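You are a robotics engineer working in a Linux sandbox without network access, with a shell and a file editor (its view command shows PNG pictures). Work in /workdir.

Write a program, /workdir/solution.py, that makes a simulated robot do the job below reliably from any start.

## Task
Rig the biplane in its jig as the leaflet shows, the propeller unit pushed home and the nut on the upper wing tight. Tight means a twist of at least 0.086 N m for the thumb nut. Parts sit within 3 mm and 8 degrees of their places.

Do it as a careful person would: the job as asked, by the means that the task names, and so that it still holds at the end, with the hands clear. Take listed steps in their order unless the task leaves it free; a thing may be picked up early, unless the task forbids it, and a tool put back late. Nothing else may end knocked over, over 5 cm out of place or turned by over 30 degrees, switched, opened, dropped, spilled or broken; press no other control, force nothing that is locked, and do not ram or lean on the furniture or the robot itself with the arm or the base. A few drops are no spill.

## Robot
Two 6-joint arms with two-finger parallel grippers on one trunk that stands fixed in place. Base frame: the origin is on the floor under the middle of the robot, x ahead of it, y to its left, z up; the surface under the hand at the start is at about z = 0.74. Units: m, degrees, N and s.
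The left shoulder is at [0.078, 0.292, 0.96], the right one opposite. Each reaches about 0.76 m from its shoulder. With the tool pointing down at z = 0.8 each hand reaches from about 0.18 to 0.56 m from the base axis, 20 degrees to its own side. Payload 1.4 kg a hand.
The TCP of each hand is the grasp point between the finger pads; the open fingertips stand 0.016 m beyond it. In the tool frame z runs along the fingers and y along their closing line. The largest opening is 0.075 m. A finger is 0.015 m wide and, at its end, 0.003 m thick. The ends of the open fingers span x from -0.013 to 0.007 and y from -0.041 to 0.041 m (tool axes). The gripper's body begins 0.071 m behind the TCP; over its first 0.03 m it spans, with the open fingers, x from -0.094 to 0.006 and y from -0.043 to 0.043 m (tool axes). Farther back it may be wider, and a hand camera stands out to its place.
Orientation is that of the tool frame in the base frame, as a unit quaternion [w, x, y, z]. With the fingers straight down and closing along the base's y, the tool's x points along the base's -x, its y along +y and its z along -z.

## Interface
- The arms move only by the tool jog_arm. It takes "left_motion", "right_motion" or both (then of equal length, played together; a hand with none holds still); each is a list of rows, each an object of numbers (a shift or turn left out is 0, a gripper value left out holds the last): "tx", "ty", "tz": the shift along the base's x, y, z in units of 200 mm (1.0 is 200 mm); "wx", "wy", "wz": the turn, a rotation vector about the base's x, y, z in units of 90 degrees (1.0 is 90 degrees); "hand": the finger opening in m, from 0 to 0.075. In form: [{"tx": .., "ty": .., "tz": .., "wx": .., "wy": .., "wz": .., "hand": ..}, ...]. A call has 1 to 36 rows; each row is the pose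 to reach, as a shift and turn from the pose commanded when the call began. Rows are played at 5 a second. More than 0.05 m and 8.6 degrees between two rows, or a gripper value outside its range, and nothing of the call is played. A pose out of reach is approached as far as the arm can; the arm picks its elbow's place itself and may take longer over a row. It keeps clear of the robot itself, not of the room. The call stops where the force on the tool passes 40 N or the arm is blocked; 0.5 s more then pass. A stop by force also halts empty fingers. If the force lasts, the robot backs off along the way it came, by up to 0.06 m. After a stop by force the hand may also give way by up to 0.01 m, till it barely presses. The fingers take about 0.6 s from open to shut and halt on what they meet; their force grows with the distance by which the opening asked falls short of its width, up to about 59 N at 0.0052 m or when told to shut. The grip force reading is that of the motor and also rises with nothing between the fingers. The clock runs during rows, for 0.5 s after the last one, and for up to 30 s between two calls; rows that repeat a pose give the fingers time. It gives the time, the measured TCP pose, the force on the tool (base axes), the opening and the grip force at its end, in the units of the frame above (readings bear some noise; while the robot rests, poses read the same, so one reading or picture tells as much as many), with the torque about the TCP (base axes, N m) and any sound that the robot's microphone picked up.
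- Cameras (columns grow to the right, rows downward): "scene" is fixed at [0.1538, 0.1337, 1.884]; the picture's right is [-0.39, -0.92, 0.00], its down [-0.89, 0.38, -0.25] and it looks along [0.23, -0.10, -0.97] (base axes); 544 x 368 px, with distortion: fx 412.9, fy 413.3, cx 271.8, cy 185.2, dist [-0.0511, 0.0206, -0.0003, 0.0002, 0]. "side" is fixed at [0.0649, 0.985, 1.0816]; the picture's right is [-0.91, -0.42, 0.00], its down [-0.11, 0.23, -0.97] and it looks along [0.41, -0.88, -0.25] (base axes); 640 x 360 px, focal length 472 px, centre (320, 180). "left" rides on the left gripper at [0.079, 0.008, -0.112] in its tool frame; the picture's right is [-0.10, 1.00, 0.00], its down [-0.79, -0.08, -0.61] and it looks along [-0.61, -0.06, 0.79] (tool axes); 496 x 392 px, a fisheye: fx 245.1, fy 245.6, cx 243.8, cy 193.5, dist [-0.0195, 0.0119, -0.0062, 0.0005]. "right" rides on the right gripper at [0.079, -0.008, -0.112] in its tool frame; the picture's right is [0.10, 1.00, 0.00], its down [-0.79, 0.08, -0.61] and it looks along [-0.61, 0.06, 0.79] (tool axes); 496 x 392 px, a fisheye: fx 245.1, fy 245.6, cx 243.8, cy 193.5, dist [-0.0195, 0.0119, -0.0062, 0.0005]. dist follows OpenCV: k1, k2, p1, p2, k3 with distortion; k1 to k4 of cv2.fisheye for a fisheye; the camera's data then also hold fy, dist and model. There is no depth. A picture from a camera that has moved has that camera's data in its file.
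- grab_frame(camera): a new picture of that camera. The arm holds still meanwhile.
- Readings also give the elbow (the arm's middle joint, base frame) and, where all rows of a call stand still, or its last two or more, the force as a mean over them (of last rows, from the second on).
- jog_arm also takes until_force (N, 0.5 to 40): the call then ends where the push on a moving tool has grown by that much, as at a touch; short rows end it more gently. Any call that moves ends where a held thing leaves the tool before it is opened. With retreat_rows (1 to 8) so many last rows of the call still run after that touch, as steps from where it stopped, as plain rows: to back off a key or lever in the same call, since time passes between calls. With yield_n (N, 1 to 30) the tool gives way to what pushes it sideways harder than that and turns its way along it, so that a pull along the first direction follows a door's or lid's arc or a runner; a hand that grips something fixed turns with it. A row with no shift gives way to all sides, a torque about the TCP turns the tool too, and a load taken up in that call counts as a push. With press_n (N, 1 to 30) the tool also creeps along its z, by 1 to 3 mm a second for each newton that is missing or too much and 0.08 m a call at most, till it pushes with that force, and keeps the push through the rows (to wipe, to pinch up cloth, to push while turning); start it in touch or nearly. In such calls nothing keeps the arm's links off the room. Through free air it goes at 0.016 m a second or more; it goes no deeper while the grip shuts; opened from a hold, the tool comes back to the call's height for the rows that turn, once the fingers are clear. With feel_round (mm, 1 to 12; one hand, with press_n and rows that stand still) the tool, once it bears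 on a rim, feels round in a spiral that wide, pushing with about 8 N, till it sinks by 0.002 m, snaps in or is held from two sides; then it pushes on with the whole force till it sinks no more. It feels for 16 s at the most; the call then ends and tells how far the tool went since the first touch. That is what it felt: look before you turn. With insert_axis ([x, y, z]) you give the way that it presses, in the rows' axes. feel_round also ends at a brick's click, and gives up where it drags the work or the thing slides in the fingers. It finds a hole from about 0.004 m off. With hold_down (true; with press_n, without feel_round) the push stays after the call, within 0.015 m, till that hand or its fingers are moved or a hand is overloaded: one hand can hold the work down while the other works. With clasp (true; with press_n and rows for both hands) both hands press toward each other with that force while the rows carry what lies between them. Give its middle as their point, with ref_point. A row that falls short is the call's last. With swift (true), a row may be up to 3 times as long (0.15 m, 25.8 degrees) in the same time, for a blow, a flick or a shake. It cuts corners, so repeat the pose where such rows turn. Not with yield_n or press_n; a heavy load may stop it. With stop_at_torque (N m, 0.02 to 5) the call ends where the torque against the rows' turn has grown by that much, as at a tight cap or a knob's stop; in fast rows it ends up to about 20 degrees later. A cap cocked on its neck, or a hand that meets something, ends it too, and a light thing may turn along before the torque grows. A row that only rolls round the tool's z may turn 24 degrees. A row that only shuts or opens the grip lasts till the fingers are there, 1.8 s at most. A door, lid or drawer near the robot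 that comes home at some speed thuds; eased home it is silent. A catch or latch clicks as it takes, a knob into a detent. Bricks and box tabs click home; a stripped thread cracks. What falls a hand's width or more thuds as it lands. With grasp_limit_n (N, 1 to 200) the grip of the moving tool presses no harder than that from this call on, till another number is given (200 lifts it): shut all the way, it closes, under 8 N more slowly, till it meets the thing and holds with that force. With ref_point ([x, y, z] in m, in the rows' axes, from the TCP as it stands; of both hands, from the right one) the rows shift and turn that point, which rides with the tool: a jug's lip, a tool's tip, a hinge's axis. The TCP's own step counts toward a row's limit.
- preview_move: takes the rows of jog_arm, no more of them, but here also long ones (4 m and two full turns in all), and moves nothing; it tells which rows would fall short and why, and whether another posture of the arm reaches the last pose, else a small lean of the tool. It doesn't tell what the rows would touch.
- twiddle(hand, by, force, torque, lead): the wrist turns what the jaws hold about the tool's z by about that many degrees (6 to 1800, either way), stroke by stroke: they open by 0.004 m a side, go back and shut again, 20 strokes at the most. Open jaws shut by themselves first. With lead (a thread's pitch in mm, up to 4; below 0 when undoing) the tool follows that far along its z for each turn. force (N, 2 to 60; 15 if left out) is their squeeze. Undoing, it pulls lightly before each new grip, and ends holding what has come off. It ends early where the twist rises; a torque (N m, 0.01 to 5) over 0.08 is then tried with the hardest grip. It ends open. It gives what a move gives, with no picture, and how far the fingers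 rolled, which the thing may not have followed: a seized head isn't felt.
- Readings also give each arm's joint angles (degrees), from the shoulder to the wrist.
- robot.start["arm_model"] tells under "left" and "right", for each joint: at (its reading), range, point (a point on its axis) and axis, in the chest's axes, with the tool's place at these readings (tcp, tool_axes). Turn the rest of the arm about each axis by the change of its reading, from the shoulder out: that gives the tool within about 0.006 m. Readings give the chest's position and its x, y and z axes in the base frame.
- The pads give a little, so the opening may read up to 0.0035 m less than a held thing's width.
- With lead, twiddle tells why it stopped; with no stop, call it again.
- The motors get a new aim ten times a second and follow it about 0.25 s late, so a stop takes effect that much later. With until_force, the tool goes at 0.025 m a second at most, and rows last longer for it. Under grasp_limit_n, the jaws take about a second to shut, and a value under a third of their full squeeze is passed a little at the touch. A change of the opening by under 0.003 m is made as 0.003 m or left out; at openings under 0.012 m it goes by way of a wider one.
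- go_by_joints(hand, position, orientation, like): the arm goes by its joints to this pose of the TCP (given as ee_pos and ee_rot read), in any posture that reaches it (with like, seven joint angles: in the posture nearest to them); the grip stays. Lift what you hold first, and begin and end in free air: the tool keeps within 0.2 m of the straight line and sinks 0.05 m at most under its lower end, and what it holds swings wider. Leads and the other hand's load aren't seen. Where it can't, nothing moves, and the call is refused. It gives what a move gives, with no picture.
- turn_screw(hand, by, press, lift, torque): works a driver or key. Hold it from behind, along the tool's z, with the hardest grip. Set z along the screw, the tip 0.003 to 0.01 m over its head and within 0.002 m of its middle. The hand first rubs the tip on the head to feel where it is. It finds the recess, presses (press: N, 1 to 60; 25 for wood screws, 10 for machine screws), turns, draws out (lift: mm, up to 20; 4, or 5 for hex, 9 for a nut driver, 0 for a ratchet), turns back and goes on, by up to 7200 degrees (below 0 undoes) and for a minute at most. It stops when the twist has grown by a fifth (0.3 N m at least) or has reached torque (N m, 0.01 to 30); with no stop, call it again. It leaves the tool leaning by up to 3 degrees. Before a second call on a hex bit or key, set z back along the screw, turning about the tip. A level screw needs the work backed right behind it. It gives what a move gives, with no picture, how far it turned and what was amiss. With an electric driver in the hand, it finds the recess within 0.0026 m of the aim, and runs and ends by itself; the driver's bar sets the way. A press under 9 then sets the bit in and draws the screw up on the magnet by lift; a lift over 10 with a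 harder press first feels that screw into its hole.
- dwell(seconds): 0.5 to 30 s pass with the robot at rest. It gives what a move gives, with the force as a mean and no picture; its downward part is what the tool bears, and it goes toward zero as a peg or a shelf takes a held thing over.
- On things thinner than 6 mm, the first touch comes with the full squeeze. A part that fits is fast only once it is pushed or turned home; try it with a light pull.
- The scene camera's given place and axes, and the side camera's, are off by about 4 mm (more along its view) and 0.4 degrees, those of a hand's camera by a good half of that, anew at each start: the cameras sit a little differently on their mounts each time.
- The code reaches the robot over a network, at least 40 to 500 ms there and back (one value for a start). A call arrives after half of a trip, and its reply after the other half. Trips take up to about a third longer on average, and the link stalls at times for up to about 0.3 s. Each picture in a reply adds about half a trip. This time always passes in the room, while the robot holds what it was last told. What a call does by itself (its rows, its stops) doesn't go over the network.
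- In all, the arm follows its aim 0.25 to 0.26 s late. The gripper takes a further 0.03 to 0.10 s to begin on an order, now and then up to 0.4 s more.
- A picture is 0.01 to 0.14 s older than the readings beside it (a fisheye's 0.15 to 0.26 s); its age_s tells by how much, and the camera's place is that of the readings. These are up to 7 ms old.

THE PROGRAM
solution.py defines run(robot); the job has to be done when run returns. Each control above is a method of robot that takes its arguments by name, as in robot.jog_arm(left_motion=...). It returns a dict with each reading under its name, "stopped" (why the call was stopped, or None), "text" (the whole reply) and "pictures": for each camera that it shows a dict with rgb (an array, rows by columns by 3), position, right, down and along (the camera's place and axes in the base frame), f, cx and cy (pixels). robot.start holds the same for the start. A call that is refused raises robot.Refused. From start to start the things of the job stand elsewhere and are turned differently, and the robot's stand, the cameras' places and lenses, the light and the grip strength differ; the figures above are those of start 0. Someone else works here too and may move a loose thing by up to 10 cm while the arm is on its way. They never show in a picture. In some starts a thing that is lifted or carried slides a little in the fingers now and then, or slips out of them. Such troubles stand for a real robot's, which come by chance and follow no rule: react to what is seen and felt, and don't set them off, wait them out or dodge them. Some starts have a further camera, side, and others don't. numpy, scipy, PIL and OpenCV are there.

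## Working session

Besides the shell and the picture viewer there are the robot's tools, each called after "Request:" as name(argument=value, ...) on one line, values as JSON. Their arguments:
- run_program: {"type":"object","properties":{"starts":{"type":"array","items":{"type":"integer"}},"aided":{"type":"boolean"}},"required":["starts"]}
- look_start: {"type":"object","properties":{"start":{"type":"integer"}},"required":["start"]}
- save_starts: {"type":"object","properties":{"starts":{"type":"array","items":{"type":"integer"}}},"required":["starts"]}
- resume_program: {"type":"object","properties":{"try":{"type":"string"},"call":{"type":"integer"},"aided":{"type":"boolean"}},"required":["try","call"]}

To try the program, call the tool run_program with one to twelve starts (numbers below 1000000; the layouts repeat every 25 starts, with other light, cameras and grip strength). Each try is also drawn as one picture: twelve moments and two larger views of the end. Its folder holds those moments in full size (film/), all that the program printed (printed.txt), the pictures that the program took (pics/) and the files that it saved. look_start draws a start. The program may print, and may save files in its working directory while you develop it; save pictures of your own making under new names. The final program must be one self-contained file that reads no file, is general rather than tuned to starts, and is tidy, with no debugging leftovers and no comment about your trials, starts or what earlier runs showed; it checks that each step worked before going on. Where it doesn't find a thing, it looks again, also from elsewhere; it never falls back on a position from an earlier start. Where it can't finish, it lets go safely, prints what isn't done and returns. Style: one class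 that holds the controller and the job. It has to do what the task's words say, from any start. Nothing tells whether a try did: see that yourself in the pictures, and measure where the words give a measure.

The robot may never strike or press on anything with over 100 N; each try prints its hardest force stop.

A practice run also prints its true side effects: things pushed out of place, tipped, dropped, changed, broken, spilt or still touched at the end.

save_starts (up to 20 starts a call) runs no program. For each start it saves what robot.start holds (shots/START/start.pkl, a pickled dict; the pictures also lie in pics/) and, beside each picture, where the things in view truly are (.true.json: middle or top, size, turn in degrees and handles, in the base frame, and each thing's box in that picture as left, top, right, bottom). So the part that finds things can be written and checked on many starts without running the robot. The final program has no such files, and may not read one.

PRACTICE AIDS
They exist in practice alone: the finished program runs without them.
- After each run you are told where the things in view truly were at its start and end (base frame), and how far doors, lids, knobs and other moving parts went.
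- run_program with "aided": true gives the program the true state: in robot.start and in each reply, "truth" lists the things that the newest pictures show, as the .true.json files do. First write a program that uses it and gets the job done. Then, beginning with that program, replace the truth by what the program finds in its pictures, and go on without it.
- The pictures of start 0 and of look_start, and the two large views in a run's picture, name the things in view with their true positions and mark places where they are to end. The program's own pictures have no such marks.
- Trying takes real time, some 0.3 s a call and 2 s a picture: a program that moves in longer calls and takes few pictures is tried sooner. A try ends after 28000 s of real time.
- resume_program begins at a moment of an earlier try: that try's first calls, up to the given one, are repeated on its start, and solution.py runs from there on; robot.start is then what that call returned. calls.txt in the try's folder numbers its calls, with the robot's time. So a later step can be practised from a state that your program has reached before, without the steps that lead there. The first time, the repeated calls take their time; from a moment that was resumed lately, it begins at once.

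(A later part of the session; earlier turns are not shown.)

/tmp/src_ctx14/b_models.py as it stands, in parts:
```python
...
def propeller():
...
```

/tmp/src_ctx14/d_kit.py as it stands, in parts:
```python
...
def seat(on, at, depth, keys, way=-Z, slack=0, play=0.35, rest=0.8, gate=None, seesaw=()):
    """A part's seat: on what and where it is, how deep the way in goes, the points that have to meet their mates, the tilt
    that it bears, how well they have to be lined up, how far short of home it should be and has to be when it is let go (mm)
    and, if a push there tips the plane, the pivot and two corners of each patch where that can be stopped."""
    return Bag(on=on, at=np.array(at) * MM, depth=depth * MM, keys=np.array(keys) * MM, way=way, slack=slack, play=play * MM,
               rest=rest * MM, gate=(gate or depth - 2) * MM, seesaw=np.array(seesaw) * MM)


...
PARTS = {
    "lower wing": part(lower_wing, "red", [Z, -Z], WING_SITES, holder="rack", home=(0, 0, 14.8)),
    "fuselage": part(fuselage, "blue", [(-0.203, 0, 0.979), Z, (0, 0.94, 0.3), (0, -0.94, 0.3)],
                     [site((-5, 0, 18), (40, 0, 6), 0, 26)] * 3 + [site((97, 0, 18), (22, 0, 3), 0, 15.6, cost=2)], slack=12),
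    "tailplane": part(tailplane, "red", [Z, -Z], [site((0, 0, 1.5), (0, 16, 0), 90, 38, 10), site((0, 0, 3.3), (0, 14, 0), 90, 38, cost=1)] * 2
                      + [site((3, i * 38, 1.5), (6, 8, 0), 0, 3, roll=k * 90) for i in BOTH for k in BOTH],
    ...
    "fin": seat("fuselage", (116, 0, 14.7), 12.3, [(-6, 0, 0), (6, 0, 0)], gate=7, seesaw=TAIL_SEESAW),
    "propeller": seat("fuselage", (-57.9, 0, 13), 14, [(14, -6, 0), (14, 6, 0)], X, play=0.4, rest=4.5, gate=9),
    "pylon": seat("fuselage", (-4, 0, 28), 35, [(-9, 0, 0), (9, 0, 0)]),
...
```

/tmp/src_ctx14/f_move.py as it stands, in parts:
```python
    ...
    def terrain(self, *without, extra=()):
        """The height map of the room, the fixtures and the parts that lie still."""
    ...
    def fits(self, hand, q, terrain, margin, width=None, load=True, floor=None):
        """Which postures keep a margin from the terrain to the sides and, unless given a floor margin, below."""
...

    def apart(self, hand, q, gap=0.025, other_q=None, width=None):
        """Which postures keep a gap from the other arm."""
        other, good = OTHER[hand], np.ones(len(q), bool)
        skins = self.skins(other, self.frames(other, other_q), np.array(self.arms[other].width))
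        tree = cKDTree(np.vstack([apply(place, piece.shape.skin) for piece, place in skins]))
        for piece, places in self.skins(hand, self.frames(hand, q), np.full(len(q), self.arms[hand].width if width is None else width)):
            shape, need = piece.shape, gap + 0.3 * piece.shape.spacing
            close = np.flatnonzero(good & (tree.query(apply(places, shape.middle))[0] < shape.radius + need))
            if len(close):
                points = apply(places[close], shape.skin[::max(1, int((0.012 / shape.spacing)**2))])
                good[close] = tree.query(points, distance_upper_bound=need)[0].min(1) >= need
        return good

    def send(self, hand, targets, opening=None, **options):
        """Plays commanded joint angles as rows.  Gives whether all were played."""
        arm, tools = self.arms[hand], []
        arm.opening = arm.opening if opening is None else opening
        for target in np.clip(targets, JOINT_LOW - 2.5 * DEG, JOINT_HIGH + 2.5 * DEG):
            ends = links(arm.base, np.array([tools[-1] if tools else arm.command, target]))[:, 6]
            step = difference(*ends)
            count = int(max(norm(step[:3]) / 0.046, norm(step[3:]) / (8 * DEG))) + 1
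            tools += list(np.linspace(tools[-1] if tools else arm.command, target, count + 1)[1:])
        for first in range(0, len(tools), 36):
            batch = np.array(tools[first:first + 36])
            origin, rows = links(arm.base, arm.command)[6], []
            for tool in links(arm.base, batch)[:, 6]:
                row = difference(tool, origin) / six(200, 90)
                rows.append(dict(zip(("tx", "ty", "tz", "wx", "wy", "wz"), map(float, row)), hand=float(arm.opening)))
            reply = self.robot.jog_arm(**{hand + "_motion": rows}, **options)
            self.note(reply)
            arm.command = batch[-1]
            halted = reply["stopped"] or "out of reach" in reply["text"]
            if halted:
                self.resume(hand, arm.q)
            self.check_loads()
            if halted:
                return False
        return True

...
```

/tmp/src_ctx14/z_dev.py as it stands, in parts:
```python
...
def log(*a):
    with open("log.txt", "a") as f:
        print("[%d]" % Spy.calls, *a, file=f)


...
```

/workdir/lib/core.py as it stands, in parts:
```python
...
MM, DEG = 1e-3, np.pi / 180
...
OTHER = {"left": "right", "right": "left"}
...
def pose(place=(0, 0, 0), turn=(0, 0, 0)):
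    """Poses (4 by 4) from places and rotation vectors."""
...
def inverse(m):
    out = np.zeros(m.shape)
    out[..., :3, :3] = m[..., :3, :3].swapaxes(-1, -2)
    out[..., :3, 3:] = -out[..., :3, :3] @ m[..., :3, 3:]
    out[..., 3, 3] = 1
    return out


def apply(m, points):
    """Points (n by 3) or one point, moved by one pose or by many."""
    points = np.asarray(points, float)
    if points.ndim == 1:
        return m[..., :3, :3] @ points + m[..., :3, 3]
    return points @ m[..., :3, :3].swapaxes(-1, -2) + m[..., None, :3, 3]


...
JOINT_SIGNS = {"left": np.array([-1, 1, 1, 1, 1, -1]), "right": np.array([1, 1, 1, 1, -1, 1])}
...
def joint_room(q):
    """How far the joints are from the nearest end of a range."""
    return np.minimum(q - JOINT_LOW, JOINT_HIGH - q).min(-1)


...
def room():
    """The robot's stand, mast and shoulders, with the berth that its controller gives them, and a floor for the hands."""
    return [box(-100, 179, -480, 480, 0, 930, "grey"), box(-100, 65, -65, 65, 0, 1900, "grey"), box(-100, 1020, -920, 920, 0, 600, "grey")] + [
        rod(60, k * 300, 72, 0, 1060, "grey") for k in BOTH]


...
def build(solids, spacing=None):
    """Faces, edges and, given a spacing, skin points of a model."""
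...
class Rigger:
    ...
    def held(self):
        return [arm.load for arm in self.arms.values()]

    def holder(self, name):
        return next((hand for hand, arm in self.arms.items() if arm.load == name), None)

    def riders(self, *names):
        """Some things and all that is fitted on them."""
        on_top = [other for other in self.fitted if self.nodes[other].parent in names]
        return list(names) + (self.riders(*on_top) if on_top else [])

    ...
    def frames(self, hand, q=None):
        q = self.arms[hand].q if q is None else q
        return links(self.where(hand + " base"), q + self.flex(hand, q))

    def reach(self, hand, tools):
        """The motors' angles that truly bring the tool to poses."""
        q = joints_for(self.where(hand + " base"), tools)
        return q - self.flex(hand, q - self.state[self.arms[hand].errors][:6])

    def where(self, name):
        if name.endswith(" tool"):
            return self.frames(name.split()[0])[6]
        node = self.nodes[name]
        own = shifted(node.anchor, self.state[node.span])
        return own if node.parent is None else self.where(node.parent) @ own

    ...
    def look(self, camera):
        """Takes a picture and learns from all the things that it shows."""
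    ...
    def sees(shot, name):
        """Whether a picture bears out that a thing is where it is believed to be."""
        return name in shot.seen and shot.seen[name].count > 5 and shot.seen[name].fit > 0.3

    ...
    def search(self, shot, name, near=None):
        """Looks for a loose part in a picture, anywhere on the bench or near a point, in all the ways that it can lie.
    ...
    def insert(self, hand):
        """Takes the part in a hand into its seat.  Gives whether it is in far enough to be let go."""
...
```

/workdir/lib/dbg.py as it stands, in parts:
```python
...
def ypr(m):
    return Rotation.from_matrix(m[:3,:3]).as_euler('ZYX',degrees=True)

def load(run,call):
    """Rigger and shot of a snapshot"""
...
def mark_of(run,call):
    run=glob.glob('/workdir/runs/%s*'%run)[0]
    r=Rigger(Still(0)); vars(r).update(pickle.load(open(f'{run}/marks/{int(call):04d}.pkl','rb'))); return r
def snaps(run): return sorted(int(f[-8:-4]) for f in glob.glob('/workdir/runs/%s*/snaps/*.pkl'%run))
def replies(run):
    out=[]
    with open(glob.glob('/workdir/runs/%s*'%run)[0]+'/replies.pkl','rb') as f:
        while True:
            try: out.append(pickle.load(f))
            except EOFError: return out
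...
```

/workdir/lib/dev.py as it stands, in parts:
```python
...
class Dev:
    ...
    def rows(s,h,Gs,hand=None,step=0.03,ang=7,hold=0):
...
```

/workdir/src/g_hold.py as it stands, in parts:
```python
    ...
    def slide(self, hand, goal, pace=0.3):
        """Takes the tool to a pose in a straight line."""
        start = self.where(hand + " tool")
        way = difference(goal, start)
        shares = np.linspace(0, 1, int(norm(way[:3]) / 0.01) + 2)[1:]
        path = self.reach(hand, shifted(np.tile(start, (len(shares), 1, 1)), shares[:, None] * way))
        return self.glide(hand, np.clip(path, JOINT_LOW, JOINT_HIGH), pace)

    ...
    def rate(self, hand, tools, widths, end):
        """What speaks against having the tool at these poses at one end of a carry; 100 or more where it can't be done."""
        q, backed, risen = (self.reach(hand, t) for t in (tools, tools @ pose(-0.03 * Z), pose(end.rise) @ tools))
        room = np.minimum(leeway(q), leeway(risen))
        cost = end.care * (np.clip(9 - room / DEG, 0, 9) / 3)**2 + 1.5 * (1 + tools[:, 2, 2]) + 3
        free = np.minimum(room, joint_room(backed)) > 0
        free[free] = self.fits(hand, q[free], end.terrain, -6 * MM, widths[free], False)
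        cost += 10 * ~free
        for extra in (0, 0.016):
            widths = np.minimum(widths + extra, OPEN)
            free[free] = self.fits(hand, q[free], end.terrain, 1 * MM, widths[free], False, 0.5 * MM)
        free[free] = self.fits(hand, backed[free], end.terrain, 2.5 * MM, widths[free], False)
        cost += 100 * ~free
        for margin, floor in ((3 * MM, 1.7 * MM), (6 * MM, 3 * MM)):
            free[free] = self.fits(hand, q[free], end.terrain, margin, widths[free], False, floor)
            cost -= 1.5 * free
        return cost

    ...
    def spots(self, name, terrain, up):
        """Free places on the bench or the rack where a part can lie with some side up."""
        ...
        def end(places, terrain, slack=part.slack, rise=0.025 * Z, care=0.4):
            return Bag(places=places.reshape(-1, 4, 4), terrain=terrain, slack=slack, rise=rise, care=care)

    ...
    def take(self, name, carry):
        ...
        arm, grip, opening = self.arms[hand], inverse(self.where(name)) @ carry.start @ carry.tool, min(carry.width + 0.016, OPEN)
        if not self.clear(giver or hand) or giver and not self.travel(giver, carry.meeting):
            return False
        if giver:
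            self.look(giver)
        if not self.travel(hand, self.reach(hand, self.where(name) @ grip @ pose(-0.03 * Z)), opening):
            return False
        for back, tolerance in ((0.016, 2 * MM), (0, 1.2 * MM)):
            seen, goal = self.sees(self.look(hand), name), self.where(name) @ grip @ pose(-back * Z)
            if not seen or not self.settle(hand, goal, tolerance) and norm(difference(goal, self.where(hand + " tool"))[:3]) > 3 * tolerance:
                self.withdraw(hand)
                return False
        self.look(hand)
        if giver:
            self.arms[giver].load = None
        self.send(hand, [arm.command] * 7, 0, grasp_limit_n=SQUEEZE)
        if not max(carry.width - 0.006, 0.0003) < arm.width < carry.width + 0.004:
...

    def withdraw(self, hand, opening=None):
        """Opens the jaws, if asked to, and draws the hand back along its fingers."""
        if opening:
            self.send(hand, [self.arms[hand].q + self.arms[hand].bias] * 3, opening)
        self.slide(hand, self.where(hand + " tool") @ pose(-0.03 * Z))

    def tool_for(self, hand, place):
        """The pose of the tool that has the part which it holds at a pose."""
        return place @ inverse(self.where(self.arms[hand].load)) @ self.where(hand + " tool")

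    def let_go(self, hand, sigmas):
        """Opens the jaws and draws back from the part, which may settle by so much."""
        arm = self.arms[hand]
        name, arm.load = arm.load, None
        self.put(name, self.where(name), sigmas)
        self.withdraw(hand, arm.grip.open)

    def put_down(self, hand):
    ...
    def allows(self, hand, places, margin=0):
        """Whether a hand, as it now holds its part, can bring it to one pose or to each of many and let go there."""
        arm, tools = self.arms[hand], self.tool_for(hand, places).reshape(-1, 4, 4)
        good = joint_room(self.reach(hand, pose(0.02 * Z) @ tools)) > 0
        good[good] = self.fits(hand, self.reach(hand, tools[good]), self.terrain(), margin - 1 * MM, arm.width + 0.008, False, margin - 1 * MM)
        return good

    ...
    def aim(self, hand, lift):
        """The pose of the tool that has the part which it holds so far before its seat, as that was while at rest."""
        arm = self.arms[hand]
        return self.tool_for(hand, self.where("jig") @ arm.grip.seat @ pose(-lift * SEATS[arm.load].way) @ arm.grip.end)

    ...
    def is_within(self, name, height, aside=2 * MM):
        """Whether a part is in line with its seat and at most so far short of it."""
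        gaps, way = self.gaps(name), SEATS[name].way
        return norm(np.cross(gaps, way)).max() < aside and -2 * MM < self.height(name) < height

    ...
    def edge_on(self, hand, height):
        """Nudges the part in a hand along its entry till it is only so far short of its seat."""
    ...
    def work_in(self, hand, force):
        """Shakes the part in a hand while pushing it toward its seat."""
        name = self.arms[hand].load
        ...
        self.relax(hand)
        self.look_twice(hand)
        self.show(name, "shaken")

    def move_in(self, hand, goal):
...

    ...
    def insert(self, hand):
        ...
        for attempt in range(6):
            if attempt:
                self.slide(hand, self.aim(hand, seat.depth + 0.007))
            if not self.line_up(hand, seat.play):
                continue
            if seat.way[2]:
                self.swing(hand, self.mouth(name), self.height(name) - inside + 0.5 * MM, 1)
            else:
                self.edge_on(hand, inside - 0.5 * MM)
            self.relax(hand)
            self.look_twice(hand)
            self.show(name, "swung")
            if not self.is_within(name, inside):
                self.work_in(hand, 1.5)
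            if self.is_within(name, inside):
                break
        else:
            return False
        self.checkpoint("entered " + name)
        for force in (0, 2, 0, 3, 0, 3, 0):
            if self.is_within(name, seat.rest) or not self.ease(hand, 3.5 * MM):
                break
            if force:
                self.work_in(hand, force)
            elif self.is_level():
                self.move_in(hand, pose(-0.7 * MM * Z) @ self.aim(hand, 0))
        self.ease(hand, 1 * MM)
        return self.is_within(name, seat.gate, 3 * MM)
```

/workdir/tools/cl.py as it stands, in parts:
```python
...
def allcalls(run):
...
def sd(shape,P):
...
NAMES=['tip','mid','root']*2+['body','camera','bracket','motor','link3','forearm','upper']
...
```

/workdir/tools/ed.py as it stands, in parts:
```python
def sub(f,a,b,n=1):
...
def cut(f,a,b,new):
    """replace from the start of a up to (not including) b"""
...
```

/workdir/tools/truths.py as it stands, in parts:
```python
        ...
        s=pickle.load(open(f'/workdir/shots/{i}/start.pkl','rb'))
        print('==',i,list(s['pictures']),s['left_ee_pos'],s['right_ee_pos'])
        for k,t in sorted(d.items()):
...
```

```bash
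cd /workdir; python3 - <<'E'
import sys,re; sys.path.insert(0,'lib')
from dbg import *
R={r[0]:r for r in replies('045_start305')}
for c in (500,503,504,505,507,523,525,526,527,580):
    if c not in R: continue
    _,fn,a,o=R[c]
    t=o.get('text','')
    k=[x for x in a if x.endswith('motion')]
    print(c,fn,k,len(a[k[0]]) if k else '',[m for m in re.findall(r'[^\n]*out of reach[^\n]*',t)][:2], o.get('left_joint angles'),o.get('right_joint angles'), o.get('left_ee_pos'))
E
```

```text
500 jog_arm ['left_motion'] 14 [] [-29.3, 40.8, 0.0, 146.4, -41.1, 24.0, 26.7] [70.4, 61.6, 0.0, 56.1, 24.3, 147.1, 50.7] [0.363, 0.2866, 0.7846]
503 jog_arm ['left_motion'] 36 ['left hand out of reach, approached as far as the arm can: row 36 (row 36: the arm would meet the other arm; short by 0.022 m and 7.0 degrees)'] [-30.3, -26.1, 0.0, 115.2, 75.6, 54.4, 10.5] [70.4, 61.5, 0.0, 56.1, 24.3, 147.1, 50.7] [0.2505, 0.2917, 1.0523]
504 go_by_joints []  [] [-30.4, -26.1, 0.0, 115.2, 75.6, 54.6, 10.5] [70.4, 61.5, 0.0, 56.0, 24.3, 147.1, 50.8] [0.2504, 0.2922, 1.0519]
505 jog_arm ['right_motion'] 36 ['right hand out of reach, approached as far as the arm can: row 1 (row 1: the arm would meet the other arm; short by 0.026 m and 2.0 degrees)'] [-30.4, -26.1, 0.0, 115.2, 75.6, 54.5, 10.5] [70.4, 61.5, 0.0, 56.0, 24.3, 147.1, 50.8] [0.2504, 0.2922, 1.0519]
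507 jog_arm ['left_motion'] 13 ['left hand out of reach, approached as far as the arm can: row 1 (row 1: the arm would meet the other arm; short by 0.012 m and 3.0 degrees)'] [-30.4, -26.1, 0.0, 115.2, 75.6, 54.6, 10.4] [70.4, 61.6, 0.0, 56.1, 24.3, 147.1, 50.8] [0.2502, 0.2921, 1.0519]
523 jog_arm ['left_motion'] 13 ['left hand out of reach, approached as far as the arm can: row 1 (row 1: the arm would meet the other arm; short by 0.009 m and 3.0 degrees)'] [-30.2, -26.1, 0.0, 115.3, 75.6, 54.8, 10.4] [70.0, 61.5, 0.0, 56.1, 25.3, 147.1, 51.2] [0.2501, 0.2924, 1.0513]
525 jog_arm ['right_motion'] 34 [] [-30.3, -26.1, 0.0, 115.2, 75.6, 54.8, 10.4] [-25.5, -25.3, 0.0, 119.9, 80.1, 90.0, -0.3] [0.2501, 0.2926, 1.0514]
526 jog_arm ['left_motion'] 13 [] [-25.3, -24.7, 0.0, 119.7, 80.0, 89.8, -0.6] [-25.4, -25.3, 0.0, 119.9, 80.1, 90.0, -0.3] [0.183, 0.3582, 0.9952]
527 jog_arm ['right_motion'] 3 [] [-25.4, -24.7, 0.0, 119.6, 80.0, 89.8, -0.6] [-25.4, -25.3, 0.0, 119.9, 80.1, 90.1, -0.3] [0.183, 0.3583, 0.9953]
580 jog_arm ['left_motion'] 36 ["left hand out of reach, approached as far as the arm can: row 28 (row 28: the arm would meet the robot's body; short by 0.005 m and 1.0 degrees)"] [-25.4, -25.8, 0.0, 130.0, 83.4, 95.6, 4.8] [40.0, 54.7, 0.0, 49.1, 69.7, 92.5, 39.6] [0.1292, 0.3465, 0.964]
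```

```bash
cd /workdir; cat tools/cl.py; grep -n "def arm_pieces\|def robot_pieces\|def room" -A28 src/b_models.py | sed -n 1,90p; grep -l "out of reach" runs/04[2-5]*/log.txt
```

```text
"""cl.py run call.. : nearest approach of the arm to known bodies along the commanded rows of calls"""
import sys; sys.path.insert(0,'/workdir/lib'); sys.path.insert(0,'/workdir/tools')
from dbg import *
def allcalls(run):
    st=pickle.load(open(glob.glob('/workdir/runs/%s*'%run)[0]+'/start.pkl','rb'))
    base={h:pose(np.add(st["chest position"], st["arm_model"][h]["point"][0] * (X + Y))) for h in HANDS}
    Q=lambda rep,h:(np.delete(rep[h+"_joint angles"],2)-[0,0,90,0,90,0])*JOINT_SIGNS[h]*DEG
    cmd={}; last=st
    for c,k,kw,rep in replies(run):
        if k=='go_by_joints': cmd[kw['hand']]=pose(kw['position'],Rotation.from_quat(np.roll(kw['orientation'],-1)).as_rotvec())
        if k=='jog_arm':
            h='left' if 'left_motion' in kw else 'right'
            T=np.array([shifted(cmd[h],np.array([r[a] for a in('tx','ty','tz','wx','wy','wz')])*six(200,90)) for r in kw[h+'_motion']]); cmd[h]=T[-1]
            yield Bag(call=c,hand=h,rows=joints_for(base[h],T),q0=Q(last,h),q=Q(rep,h),width=rep[h+'_gripper_width'],stop=rep['stopped'])
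        if k!='grab_frame': last=rep
def sd(shape,P):
    return np.min([(P@shape.normals[s.faces].T-shape.offsets[s.faces]).max(1) for s in shape.solids if not s.flat],0)
NAMES=['tip','mid','root']*2+['body','camera','bracket','motor','link3','forearm','upper']
def near(r,c,q):
    fr=r.frames(c.hand,q); best=[]
    for i,p in enumerate(r.pieces):
        P=apply(fr[p.link]@pose(p.jaw*c.width/2*Y),p.shape.skin)
        for n in r.present:
            if n in r.held(): continue
            best.append((sd(r.shapes[n],apply(inverse(r.where(n)),P)).min(),NAMES[i],n))
    ld=r.arms[c.hand].load
    if ld:
        P=apply(fr[6]@inverse(r.where(c.hand+' tool'))@r.where(ld),r.shapes[ld].skin)
        best+=[(sd(r.shapes[n],apply(inverse(r.where(n)),P)).min(),'load',n) for n in r.present if n!=ld]
    return sorted(best)[:2]
if __name__=='__main__':
  run=sys.argv[1]; C={c.call:c for c in allcalls(run)}; S=snaps(run)
  for call in map(int,sys.argv[2:]):
    r,_=load(run,max(s for s in S if s<call)); c=C[call]; print('call',call,c.hand,c.stop)
    for i,q in enumerate([c.q0]+list(c.rows)+[c.q]):
        b=near(r,c,q)
        if b[0][0]<.035 or i>len(c.rows): print(i,q/DEG,' | '.join('%.0f %s-%s'%(d/MM,a,n) for d,a,n in b))
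45:def room():
46-    """The robot's stand, mast and shoulders, with the berth that its controller gives them, and a floor for the hands."""
47-    return [box(-100, 179, -480, 480, 0, 930, "grey"), box(-100, 65, -65, 65, 0, 1900, "grey"), box(-100, 1020, -920, 920, 0, 600, "grey")] + [
48-        rod(60, k * 300, 72, 0, 1060, "grey") for k in BOTH]
49-
50-
51-def bench():
52-    return [box(-150, 332, -469, 488.6, -25, 0, "green")]
53-
54-
55-def jig():
56-    plate, top, post, thick, wide, notch, ears = 8.6, 44.8, 80, 3, 16, 58.4, 63.5
57-    solids = [box(-68, 135.7, -110, 110, 0, plate, "mdf"),
58-              box(post - thick, post + thick, -wide, wide, plate, notch, "mdf", "burnt", 0)]
59-    for k in BOTH:
60-        solids += [box(-24, 24, k * 50, k * 60, plate, top, "mdf", "burnt", 1),
61-                   rod(-12, k * 55, 1.8, top, 52.6, "steel"),
62-                   prism([(k * 5.9, notch), (k * wide, notch), (k * wide, ears), (k * 10.3, ears)], post - thick, post + thick, "mdf", "burnt", 0)]
63-        solids += [mark(ring(0, 26.8, 9.1, 14), k * y, "burnt", 1) for y in (50, 60)]
64-        solids += [mark(ring(x, k * 100, 3.6, 8), plate, "steel") for x in (-58, 126)]
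65-    return solids
66-
67-
68-def rack():
69-    x0, x1, plate = -32.8, 201.3, 4.9
70-    return [box(x0, x1, -69.8, 69.8, 0, plate, "grey")] + [box(x0, x1, k * 32, k * 40, plate, 14.7, "grey") for k in BOTH]
71-
72-
73-def stand():
--
192:def robot_pieces():
193-    """Each piece of an arm: its link (6 is the tool), its jaw, the spacing of its skin, its solids."""
194-    pieces = []
195-    for k in BOTH:
196-        pieces += [(6, k, 2.5, [finger(k, (7, 0, 3, 16), (-6, 0, 3, 16), (7, 0, 5.8, 0), (-18.5, 0, 5, 0))]),
197-                   (6, k, 6, [finger(k, (7, 0, 5.8, 0), (-18.5, 0, 5, 0), (7, 0, 14.5, -28), (-48, 2, 11, -28))]),
198-                   (6, k, 14, [finger(k, (8, 0, 14.5, -28), (-48, 2, 11, -28), (8, 6, 27, -56), (-94, 6, 22, -42), (-94, 6, 33, -66), (0, 6, 30, -66))])]
199-    camera = prism([(88, -105), (70, -119), (84, -137), (102, -123)], -19, 19, "robot", None, 1)
200-    return pieces + [(6, 0, 14, [box(-94, 7, -43, 43, -95, -57, "robot")]), (6, 0, 7, [camera]),
201-                     (6, 0, 12, [box(-15, 80, -10, 10, -133, -118, "robot")]), (6, 0, 24, [rod(-44, 0, 33, -195, -95, "robot")]),
202-                     (3, 0, 30, [box(-35, 105, -38, 38, -35, 75, "robot")]),
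203-                     (2, 0, 40, [prism([(-35, -35), (-35, 35), (50, 95), (245, 95), (245, 25), (40, -35)], -40, 40, "robot", None, 1)]),
204-                     (1, 0, 50, [box(-38, 38, -48, 48, 60, 295, "robot")])]
205-
206-
207-def skin_of(corners, spacing):
208-    """Points all over a convex solid."""
209-    points = []
210-    for triangle in corners[ConvexHull(corners).simplices]:
211-        n = int(2 * norm(triangle - np.roll(triangle, 1, 0)).max() / spacing) + 1
212-        i, j = np.triu_indices(n + 1)
213-        points.append(np.c_[i, j - i, n - j] / n @ triangle)
214-    points = np.vstack(points)
215-    order = np.argsort(-norm(points - corners.mean(0)))
216-    tree, taken, kept = cKDTree(points), np.zeros(len(points), bool), []
217-    for i in order:
218-        if not taken[i]:
219-            kept.append(i)
220-            taken[tree.query_ball_point(points[i], 0.75 * spacing)] = True
runs/042_start103/log.txt
runs/042_start124/log.txt
runs/043_start208/log.txt
runs/043_start215/log.txt
runs/043_start217/log.txt
runs/043_start219/log.txt
runs/045_start305/log.txt
```

```bash
cd /workdir; cat > tools/oor.py <<'E'
"""all 'out of reach' events: reason and my model's nearest pieces at the first refused row"""
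import sys,re; sys.path.insert(0,'/workdir/lib'); sys.path.insert(0,'/workdir/tools')
from dbg import *
from cl import allcalls,NAMES
for run in sys.argv[1:]:
    R={r[0]:r for r in replies(run)}; S=snaps(run); last=-9
    for c in allcalls(run):
        m=re.search(r'\(row (\d+): ([^;]*); short by ([\d.]+)',R[c.call][3].get('text',''))
        if not m or c.call<last+25: continue
        last=c.call
        r,_=load(run,max(s for s in S if s<c.call)); o=OTHER[c.hand]; rep=R[c.call][3]
        qo=(np.delete(rep[o+"_joint angles"],2)-[0,0,90,0,90,0])*JOINT_SIGNS[o]*DEG
        print(run,c.call,c.hand,m.groups())
        for tag,q in (('row-1',c.rows[max(int(m[1])-2,0)]),('row',c.rows[int(m[1])-1]),('end',c.q)):
            fa,fb=r.frames(c.hand,q),r.frames(o,qo); out=[]
            if 'other' in m[2]:
                for i,p in enumerate(r.pieces):
                    t=cKDTree(apply(fa[p.link],p.shape.skin))
                    for j,s in enumerate(r.pieces): out.append((t.query(apply(fb[s.link],s.shape.skin))[0].min(),NAMES[i],NAMES[j]))
            else:
                from cl import sd
                for k,b in enumerate(room()):
                    sh=build([b])
                    for i,p in enumerate(r.pieces):
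                        if p.link>1 and k!=2: out.append((sd(sh,apply(fa[p.link],p.shape.skin)).min(),NAMES[i],'room%d'%k))
            print('   ',tag,q/DEG,' | '.join('%.0f %s-%s'%(d/MM,a,b) for d,a,b in sorted(out)[:3]))
E
export OMP_NUM_THREADS=1 OPENBLAS_NUM_THREADS=1; python3 tools/oor.py 043_start208 043_start215 043_start217 043_start219 045_start305 042_start103 042_start124 2>&1 | cut -c1-170
```

```text
043_start208 463 left ('1', 'joint 4 at its end (1 is at the shoulder)', '0.023')
    row-1 [-60.59 105.78 -59.47  80.11  40.99  19.8 ] -45 forearm-room0 | 42 link3-room0 | 57 motor-room0
    row [-60.59 105.78 -59.47  80.11  40.99  19.8 ] -45 forearm-room0 | 42 link3-room0 | 57 motor-room0
    end [-63.2  81.1 -49.4  90.4  34.3  32.8] 6 forearm-room0 | 41 link3-room0 | 56 motor-room0
043_start215 358 right ('7', "the arm would meet the robot's body", '0.006')
    row-1 [ 61.26  50.7   24.92 -54.58  -6.85  93.41] -2 camera-room0 | 6 forearm-room0 | 10 link3-room0
    row [ 61.3   50.18  25.74 -54.87  -6.89  93.43] -4 camera-room0 | 4 forearm-room0 | 9 link3-room0
    end [ 60.6  53.7  23.3 -53.2  -5.7  92.8] 1 camera-room0 | 5 forearm-room0 | 15 link3-room0
043_start217 589 left ('2', "the arm would meet the robot's body", '0.011')
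    row-1 [-68.35  59.66 -17.9   66.38  61.16 -59.27] -7 camera-room0 | 2 bracket-room0 | 14 link3-room0
    row [-68.52  61.   -17.86  66.89  61.07 -59.76] -10 camera-room0 | -1 bracket-room0 | 12 link3-room0
    end [-67.8  57.4 -18.   64.1  61.3 -57.7] 1 camera-room0 | 9 bracket-room0 | 20 link3-room0
043_start217 849 right ('20', 'the arm would meet the other arm', '0.015')
    row-1 [ 25.54 -24.08  35.6   13.03  37.16 -82.37] 55 tip-link3 | 55 tip-forearm | 56 tip-forearm
    row [ 24.72 -22.15  36.81  11.52  36.77 -80.72] 51 tip-forearm | 52 tip-link3 | 52 tip-forearm
    end [ 26.  -24.5  35.1  14.   38.1 -82.8] 55 tip-link3 | 56 tip-forearm | 56 tip-forearm
043_start219 328 right ('5', "the arm would meet the robot's body", '0.008')
    row-1 [ 62.19  36.15   6.87  31.   -26.51  58.04] -13 camera-room0 | 0 bracket-room0 | 39 link3-room0
    row [ 62.69  37.37   6.94  29.58 -26.    57.66] -16 camera-room0 | -2 bracket-room0 | 37 link3-room0
    end [ 61.8  35.    6.2  32.1 -27.6  58.8] -8 camera-room0 | 5 bracket-room0 | 42 link3-room0
045_start305 503 left ('36', 'the arm would meet the other arm', '0.022')
    row-1 [ 29.9  -26.44  23.94  77.64 -33.91  -9.37] 28 tip-link3 | 29 tip-link3 | 36 mid-link3
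    row [ 29.46 -24.7   25.32  78.55 -28.85  -8.4 ] 19 tip-link3 | 19 tip-link3 | 29 mid-link3
    end [ 30.3 -26.1  25.2  75.6 -35.6 -10.5] 28 tip-link3 | 29 tip-link3 | 35 mid-link3
045_start305 580 left ('28', "the arm would meet the robot's body", '0.005')
    row-1 [ 25.36 -26.22  40.2   84.16   5.73  -5.44] 6 tip-room4 | 6 tip-room4 | 7 mid-room4
    row [ 25.31 -26.59  41.27  85.08   7.83  -2.82] 1 tip-room4 | 2 tip-room4 | 2 mid-room4
    end [ 25.4 -25.8  40.   83.4   5.6  -4.8] 9 tip-room4 | 10 tip-room4 | 11 mid-room4
042_start103 860 left ('19', "the arm can't take that pose from this posture", '0.014')
    row-1 [-157.68  -34.7    16.3   164.19    9.22  174.61] 56 tip-room4 | 57 tip-room4 | 62 camera-room4
    row [ 23.56 -54.43  15.2   78.56 -13.46  -4.77] 59 tip-room4 | 59 tip-room4 | 63 camera-room4
    end [ 10.3 -57.6  13.7  80.6  -1.7 -11.7] 63 tip-room4 | 63 tip-room4 | 63 camera-room4
042_start103 1073 left ('15', 'the arm would meet the other arm', '0.012')
    row-1 [ 15.23 -17.09  10.66  75.47 -19.23   7.5 ] 44 tip-link3 | 45 tip-link3 | 55 mid-link3
    row [ 14.45 -10.24   6.52  74.21 -24.47   4.05] 38 tip-link3 | 38 tip-link3 | 47 mid-link3
    end [ 15.1 -13.4   9.   76.2 -20.5   6.6] 36 tip-link3 | 38 tip-link3 | 49 mid-link3
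042_start124 663 left ('14', 'the arm would meet the other arm', '0.02')
    row-1 [ 19.39  -6.81  15.86  73.65  -9.73 -32.08] 31 tip-link3 | 31 tip-link3 | 40 mid-link3
    row [ 20.62 -12.45  19.2   75.79  -7.58 -25.68] 35 tip-link3 | 37 tip-link3 | 45 mid-link3
    end [ 19.1  -8.   16.3  73.3 -10.2 -31.1] 30 tip-link3 | 30 tip-link3 | 40 mid-link3
```

```bash
cd /workdir; grep -n "def propeller" -A16 src/b_models.py; grep -n "def fuselage" -A26 src/b_models.py | grep -n -i "nose\|hole\|pocket" ; cat > /tmp/pg.py <<'E'
import sys,re; sys.path.insert(0,'/workdir/lib'); sys.path.insert(0,'/workdir/tools')
from dbg import *
from cl import sd,allcalls
for d in sorted(glob.glob('/workdir/runs/04[35]*')):
    run=d.split('/')[-1]
    for m in re.findall(r'\[(\d+)\] MARK inserted propeller',open(d+'/log.txt').read()):
        r=mark_of(run,m); h=r.holder('propeller'); T=inverse(r.where('propeller'))@r.where(h+' tool')
        sh=r.shapes['propeller']; blades=build([s for s in propeller()[3:]]) if 0 else None
        out=[]
        for w in (0.0212,0.038):
            P=np.vstack([apply(T@pose(p.jaw*w/2*Y),p.shape.skin) for p in r.pieces[:6]])
            B=sh.skin[np.abs(sh.skin[:,1])>0.0125]
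            out.append(cKDTree(P).query(B)[0].min()/MM)
        C={c.call:c for c in allcalls(run)}; c=C[int(m)+2]
        t0=r.frames(h,c.q0)[6]; t1=r.frames(h,c.q)[6]
        print(run,m,h,'tcp',T[:3,3]/MM,'z',T[:3,2],'blade gap',np.array(out),'withdraw',(t1[:3,3]-t0[:3,3])/MM, 'open moved',(t0[:3,3]-r.frames(h,C[int(m)+1].q0)[6][:3,3])/MM)
E
export OMP_NUM_THREADS=1 OPENBLAS_NUM_THREADS=1; python3 /tmp/pg.py
```

```text
158:def propeller():
159-    front, half, bevel, hub, thick, pitch = -20, 10.8, 1.1, -26.5, 0.9, 0.4
160-    cowling = [(front / 2 + i * (-front / 2 - a), j * (half - b), k * (half - c))
161-               for a, b, c in bevel * (1 - np.eye(3)) for i, j, k in itertools.product(BOTH, repeat=3)]
162-    blades = [hull([(hub - i * pitch * w + j * thick, k * y, k * i * w) for y, w in ((3.8, 2.4), (20, 6.1), (39.7, 5.5), (48, 1.8))
163-                    for i in BOTH for j in BOTH], "orange") for k in BOTH]
164-    spinner = hull([(x, y, z) for x, r in ((front, 4.1), (-28.5, 4.1), (-34, 1.1)) for y, z in ring(0, 0, r, 10)], "orange")
165-    return [hull(cowling, "steel"), prism(mirrored([(0, 6), (12.8, 6), (14, 4.7)]), -5.9, 5.9, "birch", "burnt"), spinner] + blades
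166-
167-
168-def pylon():
169-    top = 22
170-    return [prism([(i * x, j * y) for x, y in ((17, 4.4), (16, 6)) for i in BOTH for j in BOTH], 0, top, "birch")] + [
171-        mark(oblong(k * 9, 0, 2.3, 2.3), z, "hole") for k in BOTH for z in (0, top)]
172-
173-
174-def nut():
2:123-    nose, kink, waist, boom, end, wide, slim, top, belly, deck, under = -57.9, -42.5, 38, 72.3, 135, 13, 7.7, 28, -4.9, 24.4, 10.2
4:125-    sides = [[(nose, 0), (waist, 0), (waist, top), (kink, top), (nose, 25.9)],
5:126-             [(nose, 0), (nose, -3.2), (kink, belly), (-lip, belly), (-notch, -3), (-notch, 0)],
12:133-               mark(ring(29, 0, 7.5, 14), top, "grey"), mark(oblong(tail, 0, 6.4, 1.7), deck, "hole"),
13:134-               mark(oblong(0, 13, 7.2, 6.5), nose, "hole", 0),
043_start200 430 right tcp [-16.52   0.15  12.06] z [ 0.48 -0.   -0.88] blade gap [2.76 1.91] withdraw [-15.46  -0.86  25.11] open moved [0. 0. 0.]
043_start201 430 right tcp [-17.87   0.57  11.16] z [ 0.5  -0.   -0.87] blade gap [1.22 0.7 ] withdraw [-16.02  -0.7   23.75] open moved [0. 0. 0.]
043_start208 426 right tcp [-16.73  -0.45  11.64] z [ 0.5   0.01 -0.86] blade gap [2.47 1.6 ] withdraw [-16.66  -1.84  25.98] open moved [0. 0. 0.]
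043_start209 446 right tcp [-17.82   0.11  12.13] z [ 0.53  0.   -0.85] blade gap [1.71 0.94] withdraw [-17.01  -1.19  24.45] open moved [-0.46  0.61 -0.01]
043_start210 470 right tcp [-17.13   0.16  13.14] z [ 0.44  0.01 -0.9 ] blade gap [2.4 1.7] withdraw [-13.03   0.5   29.42] open moved [ 0.3  -0.99 -0.45]
043_start217 581 right tcp [-16.52  -0.29  12.7 ] z [ 0.46  0.01 -0.89] blade gap [2.83 2.1 ] withdraw [-14.55  -2.44  26.1 ] open moved [-0.    0.08  0.  ]
043_start219 363 right tcp [-19.05  -0.    12.86] z [ 0.55 -0.02 -0.84] blade gap [1.13 0.19] withdraw [-16.89   0.77  23.99] open moved [0.2  0.35 0.08]
043_start220 487 right tcp [-17.38  -0.59  17.5 ] z [ 0.5  -0.01 -0.87] blade gap [4.62 3.9 ] withdraw [-13.94   0.41  27.11] open moved [-0.19 -0.15 -0.63]
045_start302 414 right tcp [-18.44   0.65  11.13] z [ 0.51 -0.01 -0.86] blade gap [0.9  1.03] withdraw [-16.06  -0.55  25.37] open moved [ 0.38 -0.57  0.01]
045_start303 416 right tcp [-17.52  -0.65  13.5 ] z [ 0.52 -0.   -0.86] blade gap [2.66 1.81] withdraw [-16.44  -0.53  24.57] open moved [0.45 0.16 0.15]
045_start305 357 right tcp [-17.39   0.08  19.94] z [ 0.23  0.06 -0.97] blade gap [3.17 2.27] withdraw [-6.97 -1.07 31.09] open moved [-1.    0.05 -0.47]
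045_start307 621 left tcp [-17.32   0.33  14.56] z [ 0.31  0.01 -0.95] blade gap [2.05 1.42] withdraw [-9.95 -1.84 28.92] open moved [0.68 0.51 0.01]
045_start311 429 right tcp [-18.05   1.04  17.13] z [ 0.56  0.01 -0.83] blade gap [4.38 3.34] withdraw [-15.72   1.72  26.01] open moved [ 0.34 -0.79 -0.08]
045_start314 422 right tcp [-17.45  -0.43  11.44] z [ 0.47 -0.   -0.88] blade gap [1.92 1.02] withdraw [-14.08  -1.42  25.39] open moved [0. 0. 0.]
045_start318 466 left tcp [-17.21   3.3   15.03] z [ 0.29 -0.01 -0.96] blade gap [4.11 1.68] withdraw [-8.13 -0.1  29.01] open moved [-0.16 -0.24 -0.  ]
045_start321 428 right tcp [-17.47   0.61  16.72] z [ 0.5  -0.01 -0.87] blade gap [4.2  3.27] withdraw [-15.87   0.54  24.98] open moved [0. 0. 0.]
045_start325 606 right tcp [-17.84  -0.89  14.03] z [ 0.43  0.01 -0.9 ] blade gap [2.26 1.19] withdraw [-13.96  -1.24  25.62] open moved [0. 0. 0.]
045_start341 367 right tcp [-19.78  -1.27  14.84] z [ 0.53 -0.02 -0.85] blade gap [1.56 0.97] withdraw [-14.11  -0.28  26.47] open moved [ 0.17 -0.23  0.05]
045_start345 541 right tcp [-16.83   0.77  14.24] z [ 0.48 -0.   -0.88] blade gap [3.33 2.22] withdraw [-12.72   1.6   27.89] open moved [ 0.53 -0.14  0.06]
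```

```bash
cd /workdir; sed -n 1,75p src/z_dev.py; sed -n 165,182p src/z_dev.py
```

```text
# ======================================================= development harness
import os, pickle, time, traceback, json
np.set_printoptions(precision=2, suppress=True, linewidth=200)
SHORT = {"lower wing": "LW", "upper wing": "UW", "left strut": "LS", "right strut": "RS"}
KEEP_OUT = ("robot", "shapes", "pieces")


def log(*a):
    with open("log.txt", "a") as f:
        print("[%d]" % Spy.calls, *a, file=f)


def ypr(m):
    return Rotation.from_matrix(m[:3, :3]).as_euler("ZYX", degrees=True)


def mmdeg(v):
    return np.r_[v[:3] / MM, v[3:] / DEG]


class Spy:
    calls = 0

    def __init__(s, robot):
        s._r, s.start, s.Refused, s.last = robot, robot.start, robot.Refused, robot.start

    def __getattr__(s, k):
        f = getattr(s._r, k)

        def call(**kw):
            Spy.calls += 1
            try:
                reply = f(**kw)
            except s.Refused as e:
                log("REFUSED", k, str(e)[:300])
                raise
            if k != "grab_frame":
                s.last = reply
            if "sound" in reply["text"].lower() or "heard" in reply["text"].lower():
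                log("SOUND", [line for line in reply["text"].split("\n") if "sound" in line.lower() or "heard" in line.lower()])
            if reply.get("stopped") or "out of reach" in reply["text"]:
                log("STOP", k, reply["stopped"] or "out of reach")
            with open("replies.pkl", "ab") as g:
                pickle.dump((Spy.calls, k, kw, {a: b for a, b in reply.items() if a != "pictures"}), g)
            return reply
        return call


class Dev(Rigger):
    def memory(self):
        return {k: v for k, v in vars(self).items() if k not in KEEP_OUT}

    def snap(self, shot):
        os.makedirs("snaps", exist_ok=True)
        light = Bag(**{**vars(shot), "image": shot.image.astype(np.uint8)})
        memory = {**self.memory(), "covariance": self.covariance.astype(np.float32)}
        pickle.dump((memory, light), open("snaps/%04d.pkl" % shot.call, "wb"))

    def shoot(self, camera):
        shot = super().shoot(camera)
        shot.call = Spy.calls
        self.snap(shot)
        return shot

    def look(self, camera, *a, **k):
        t = time.process_time()
        shot = super().look(camera, *a, **k)
        self.snap(shot)
        log("look", camera, "q %.2f" % (shot.quality or 0), " ".join("%s %d/%.2f" % (SHORT.get(n, n[:3]), s.count, s.fit) for n, s in shot.seen.items() if s.count > 3 and (n in PARTS or n == "jig")))
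        return shot

    def search(self, shot, name, *a, **k):
        found = super().search(shot, name, *a, **k)
    cv2.setNumThreads(1)
        lib = ctypes.CDLL(path)
        for name in ("openblas_set_num_threads", "openblas_set_num_threads64_", "scipy_openblas_set_num_threads64_", "scipy_openblas_set_num_threads"):
            if hasattr(lib, name):
                getattr(lib, name)(1)


def run(robot):
    single_thread()
    r, resumed = make(robot, globals().get("Trial", Dev))
    try:
        r.work() if not hasattr(r, "trial") else r.trial(resumed)
    except Exception:
        log(traceback.format_exc())
        print(traceback.format_exc()[-100:])
    r.checkpoint("end")
```

```bash
cd /workdir; python3 - <<'E'
import sys; sys.path.insert(0,'tools')
from ed import *
sub('src/d_kit.py','seat("fuselage", (-57.9, 0, 13), 14, [(14, -6, 0), (14, 6, 0)], X, play=0.4, rest=4.5, gate=9)','seat("fuselage", (-57.9, 0, 12.4), 14, [(14, -6, 0), (14, 6, 0)], X, play=0.6, rest=4.5, gate=9)')
g='src/g_hold.py'
sub(g,'self.edge_on(hand, inside - 0.5 * MM)','self.edge_on(hand, inside - 1.5 * MM)')
sub(g,'''            if not self.is_within(name, inside):
                self.work_in(hand, 1.5)''','''            if seat.way[2] and not self.is_within(name, inside):
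                self.work_in(hand, 1.5)''')
sub(g,'for force in (0, 2, 0, 3, 0, 3, 0):','for force in (0, 2, 0, 3, 0, 3, 0) if seat.way[2] else (0, 0):')
sub(g,'self.move_in(hand, pose(-0.7 * MM * Z) @ self.aim(hand, 0))','self.move_in(hand, self.aim(hand, -0.7 * MM))')
sub(g,'seen, goal = self.sees(self.look(hand), name), self.where','seen, goal = self.sees(self.look(hand), name) or giver, self.where')
sub(g,'''    def withdraw(self, hand, opening=None):
        """Opens the jaws, if asked to, and draws the hand back along its fingers."""''','''    def withdraw(self, hand, opening=None, aside=0 * X):
        """Opens the jaws, if asked to, and draws the hand back along its fingers, with a shift aside."""''')
sub(g,'self.slide(hand, self.where(hand + " tool") @ pose(-0.03 * Z))\n\n    def tool_for','self.slide(hand, pose(aside) @ self.where(hand + " tool") @ pose(-0.03 * Z))\n\n    def tool_for')
sub(g,'''draws back from the part, which may settle by so much."""''','''draws back from the part, which may settle by so much, and away from any blades."""''')
sub(g,'        self.withdraw(hand, arm.grip.open)\n','        self.withdraw(hand, arm.grip.open, self.where(name)[:3, 0] * 0.012 * (name == "propeller"))\n')
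sub(g,'''        free[free] = self.fits(hand, backed[free], end.terrain, 2.5 * MM, widths[free], False)
''','''        for before in (backed, risen)[:1 + (end.rise[2] < 0.01)]:
            free[free] = self.fits(hand, before[free], end.terrain, 3 * MM, widths[free], False)
''')
cut('src/f_move.py','    def apart(','    def send(','''    def apart(self, hand, q, gap=0.025, other_q=None, width=None):
        """Which postures keep a gap from the other arm; a wider one from its links, as the controller wants it."""
        other, good = OTHER[hand], np.ones(len(q), bool)
        skins = list(self.skins(other, self.frames(other, other_q), np.array(self.arms[other].width)))
        trees = [cKDTree(np.vstack([apply(place, piece.shape.skin) for piece, place in skins if (piece.link < 6) == links])) for links in (0, 1)]
        for piece, places in self.skins(hand, self.frames(hand, q), np.full(len(q), self.arms[hand].width if width is None else width)):
            for links, tree in enumerate(trees):
                shape, need = piece.shape, gap + 0.3 * piece.shape.spacing + min(1.7 * gap, 0.035) * (links != (piece.link < 6))
                close = np.flatnonzero(good & (tree.query(apply(places, shape.middle))[0] < shape.radius + need))
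                if len(close):
                    points = apply(places[close], shape.skin[::max(1, int((0.012 / shape.spacing)**2))])
                    good[close] = tree.query(points, distance_upper_bound=need)[0].min(1) >= need
        return good

''')
sub('src/f_move.py','== links])) for links in (0, 1)]','== limbs])) for limbs in (0, 1)]')
sub('src/f_move.py','for links, tree in enumerate','for limbs, tree in enumerate')
sub('src/f_move.py','(links != (piece.link < 6))','(limbs != (piece.link < 6))')
E
python3 build.py; cat > /tmp/sa.py <<'E'
import sys; sys.path.insert(0,'/workdir/lib')
from dbg import *
r=mark_of('045_start311',536); h=r.holder('fuselage'); print(h,r.fitted,r.held(),r.riders('fuselage'))
for n in r.present: print(n,(inverse(r.where('jig'))@r.where(n))[:3,3]/MM,ypr(r.where(n)))
name='fuselage'; T=r.terrain()
for up in PARTS[name].ups:
    sp=r.spots(name,T,up); print(up,len(sp))
    if len(sp): print(r.allows(h,sp,2.5*MM).sum(), r.allows(h,sp,0).sum(), (joint_room(r.reach(h,r.tool_for(h,sp)))>0).sum())
E
export OMP_NUM_THREADS=1 OPENBLAS_NUM_THREADS=1; python3 /tmp/sa.py; V="look \|nudge\|swing lead" W=150 tools/lg.sh 045_start311 515 537 | head -50
```

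```text
left [] ['fuselage', 'pylon'] ['fuselage']
jig [0. 0. 0.] [-0.01 -0.02 -0.  ]
bench [ 2.89 -0.28  0.3 ] [-0.07  0.2   0.  ]
rack [-69.93 305.14   0.18] [-0.05  0.02 -0.01]
stand [  12.74 -215.15    0.22] [-0.05  0.03 -0.01]
tray [  71.66 -365.28    0.06] [-0.09 -0.04 -0.06]
lower wing [ 3.03 -0.17 49.53] [-0.74 12.63 -0.07]
tailplane [-114.23  394.13  254.07] [23.88  0.45 -3.04]
fin [-113.82  393.62  244.54] [24.    1.07 -5.87]
left strut [  72.09 -329.31    4.44] [-0.07  0.2  -0.02]
right strut [  71.81 -365.32    4.54] [ 0.07 -0.06  0.1 ]
upper wing [ 12.15 305.32  15.25] [ 0.13 -0.32  0.35]
leaflet [256.64   0.76   1.13] [ 1.32  1.75 -0.  ]
fuselage [-219.77  345.12  230.77] [24.25  0.3  -2.96]
propeller [-273.64  322.47  242.28] [27.93  3.35 -2.69]
pylon [-244.08 -361.73  231.26] [-113.8     0.51  -53.27]
nut [  71.21 -290.82    9.37] [-173.17   -0.75   90.64]
(-0.203, 0, 0.979) 44
2 2 2
[0. 0. 1.] 60
7 7 7
(0, 0.94, 0.3) 60
1 2 9
(0, -0.94, 0.3) 60
1 1 5
[517] reseat lower wing 0.57 0.57 [2.57 0.15 7.66 3.92 0.14 7.34]
[517] refit fuselage 0.30 -> 0.48 [-0.31 -0.41  1.26  0.13 -1.5  -2.34]
[517] refit propeller 0.16 -> 0.72 [-0.29 -0.13 -0.16 -0.76 -2.93 -1.8 ]
[517] reseat propeller 0.72 0.72 [-41.69  64.14  97.69 -37.24  59.12  89.  ]
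[520] reseat lower wing 0.51 0.51 [2.63 0.03 7.49 3.98 0.02 7.26]
[520] reseat fin 0.50 0.50 [-277.79  389.11  145.31 -279.13  394.21  147.4 ]
[520] reseat propeller 0.37 0.37 [-258.33  323.66  115.37 -262.55  322.8   113.92]
[520]     confirm propeller gaps [-258.33  323.66  115.37 -262.55  322.8   113.92] rot [ -4.19 -15.76  21.48] doubt 0.60
[523] reseat lower wing 0.50 0.50 [2.63 0.04 7.45 3.99 0.03 7.22]
[523] reseat tailplane 0.54 0.54 [-279.17  386.53  143.92 -282.08  397.4   148.88]
[523] reseat propeller 0.17 0.17 [-258.52  323.37  116.88 -262.74  322.5   115.41]
[523] search propeller right False
[523] inspect propeller False
[523]     DISPLACED propeller gaps [-258.52  323.37  116.88 -262.74  322.5   115.41] rot [ -4.25 -15.87  21.55] doubt 0.47
[523]     confirm fin gaps [-277.62  389.11  145.35 -278.97  394.23  147.41] rot [ -5.91 -11.53  24.87] doubt 0.36
[524] travel left False [ 24.06 -21.27  11.26  66.92 -16.2   10.92] 1.0s
[524] travel left False [-20.95 -10.5   20.19  62.92  48.88  17.34] 1.1s
[524] travel left False [  2.31 -44.13  39.01  52.85   8.91  79.83] 1.2s
[524] travel left False [ 12.51 -40.39  27.12  63.65  -2.77  94.23] 1.6s
[526] reseat lower wing 0.35 0.35 [2.61 0.06 7.42 4.   0.05 7.19]
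[526] reseat tailplane 0.60 0.60 [-279.16  387.06  143.96 -282.09  397.97  148.91]
[526] reseat fin 0.61 0.61 [-277.84  389.72  145.34 -279.19  394.86  147.4 ]
[526] refit propeller 0.23 -> 0.60 [ 0.49  1.12 -1.6  -2.77  5.8   6.74]
[526] inspect fin True [-115.09  394.11  244.96   24.64    1.43   -3.12] doubt 0.7
[526]     DISPLACED fin gaps [-277.84  389.72  145.34 -279.19  394.86  147.4 ] rot [ -6.02 -11.57  24.93] doubt 0.36
[526]     confirm tailplane gaps [-279.17  387.06  143.96 -282.09  397.97  148.91] rot [ -5.67 -12.6   24.39] doubt 0.31
[527] travel left False [ -9.59 -50.09  38.4   64.77  21.38  36.77] 0.9s
[527] travel left False [-17.08 -12.11  19.5   66.26  31.91  -1.36] 1.1s
[527] travel left False [-15.19  -2.65  24.97  76.55  34.24  21.64] 1.1s
[527] travel left False [  5.22 -31.35  22.03  69.25  13.34  61.11] 1.1s
[530] reseat lower wing 0.52 0.52 [2.62 0.05 7.4  4.02 0.04 7.19]
[530] reseat tailplane 0.63 0.63 [-278.18  386.88  143.73 -281.06  397.71  148.64]
[530] inspect tailplane True [-114.24  394.11  254.08   23.89    0.46   -3.03] doubt 0.6
[530]     DISPLACED tailplane gaps [-278.18  386.88  143.73 -281.06  397.71  148.64] rot [ -5.63 -12.46  24.21] doubt 0.30
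[530]     confirm lower wing gaps [2.62 0.05 7.4  4.02 0.04 7.19] rot [-0.03 12.44 -0.74] doubt 0.44
[532] travel left False [-14.    44.34  43.77 -71.66 -49.87 -80.43] 2.1s
[532] travel left False [-20.44  15.09  41.93  -2.8  -50.46  -0.16] 1.3s
[532] travel left False [-18.02  39.29  -6.8   66.42 -53.36  47.3 ] 1.4s
[532] travel left False [-29.69  -3.09  51.8  -14.44  -5.97  -1.18] 1.4s
[535] reseat lower wing 0.56 0.56 [ 2.63 -0.02  7.42  4.01 -0.03  7.3 ]
[535] inspect lower wing True [ 3.03 -0.17 49.53 -0.73 12.65 -0.07] doubt 0.3
[535]     DISPLACED lower wing gaps [ 2.63 -0.02  7.42  4.01 -0.03  7.3 ] rot [ 0.02 12.65 -0.72] doubt 0.32
[535] set_aside fuselage
[536] travel left False [-13.93  17.26  29.95  44.89  11.63 -88.49] 1.3s
[536] put_down fuselage False [-219.77  345.12  230.77   24.26    0.31   -2.95]
[536] travel left False [-29.97  20.34  25.49  41.15  -7.5   56.65] 1.2s
[536] put_down fuselage False [-219.77  345.12  230.77   24.26    0.31   -2.95]
[536] travel left False [  -7.49   48.4   -20.4    67.38   11.32 -108.2 ] 1.3s
[536] put_down fuselage False [-219.77  345.12  230.77   24.26    0.31   -2.95]
[536] travel left False [-29.97  20.34  25.49  41.15  -7.5   56.65] 1.2s
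```

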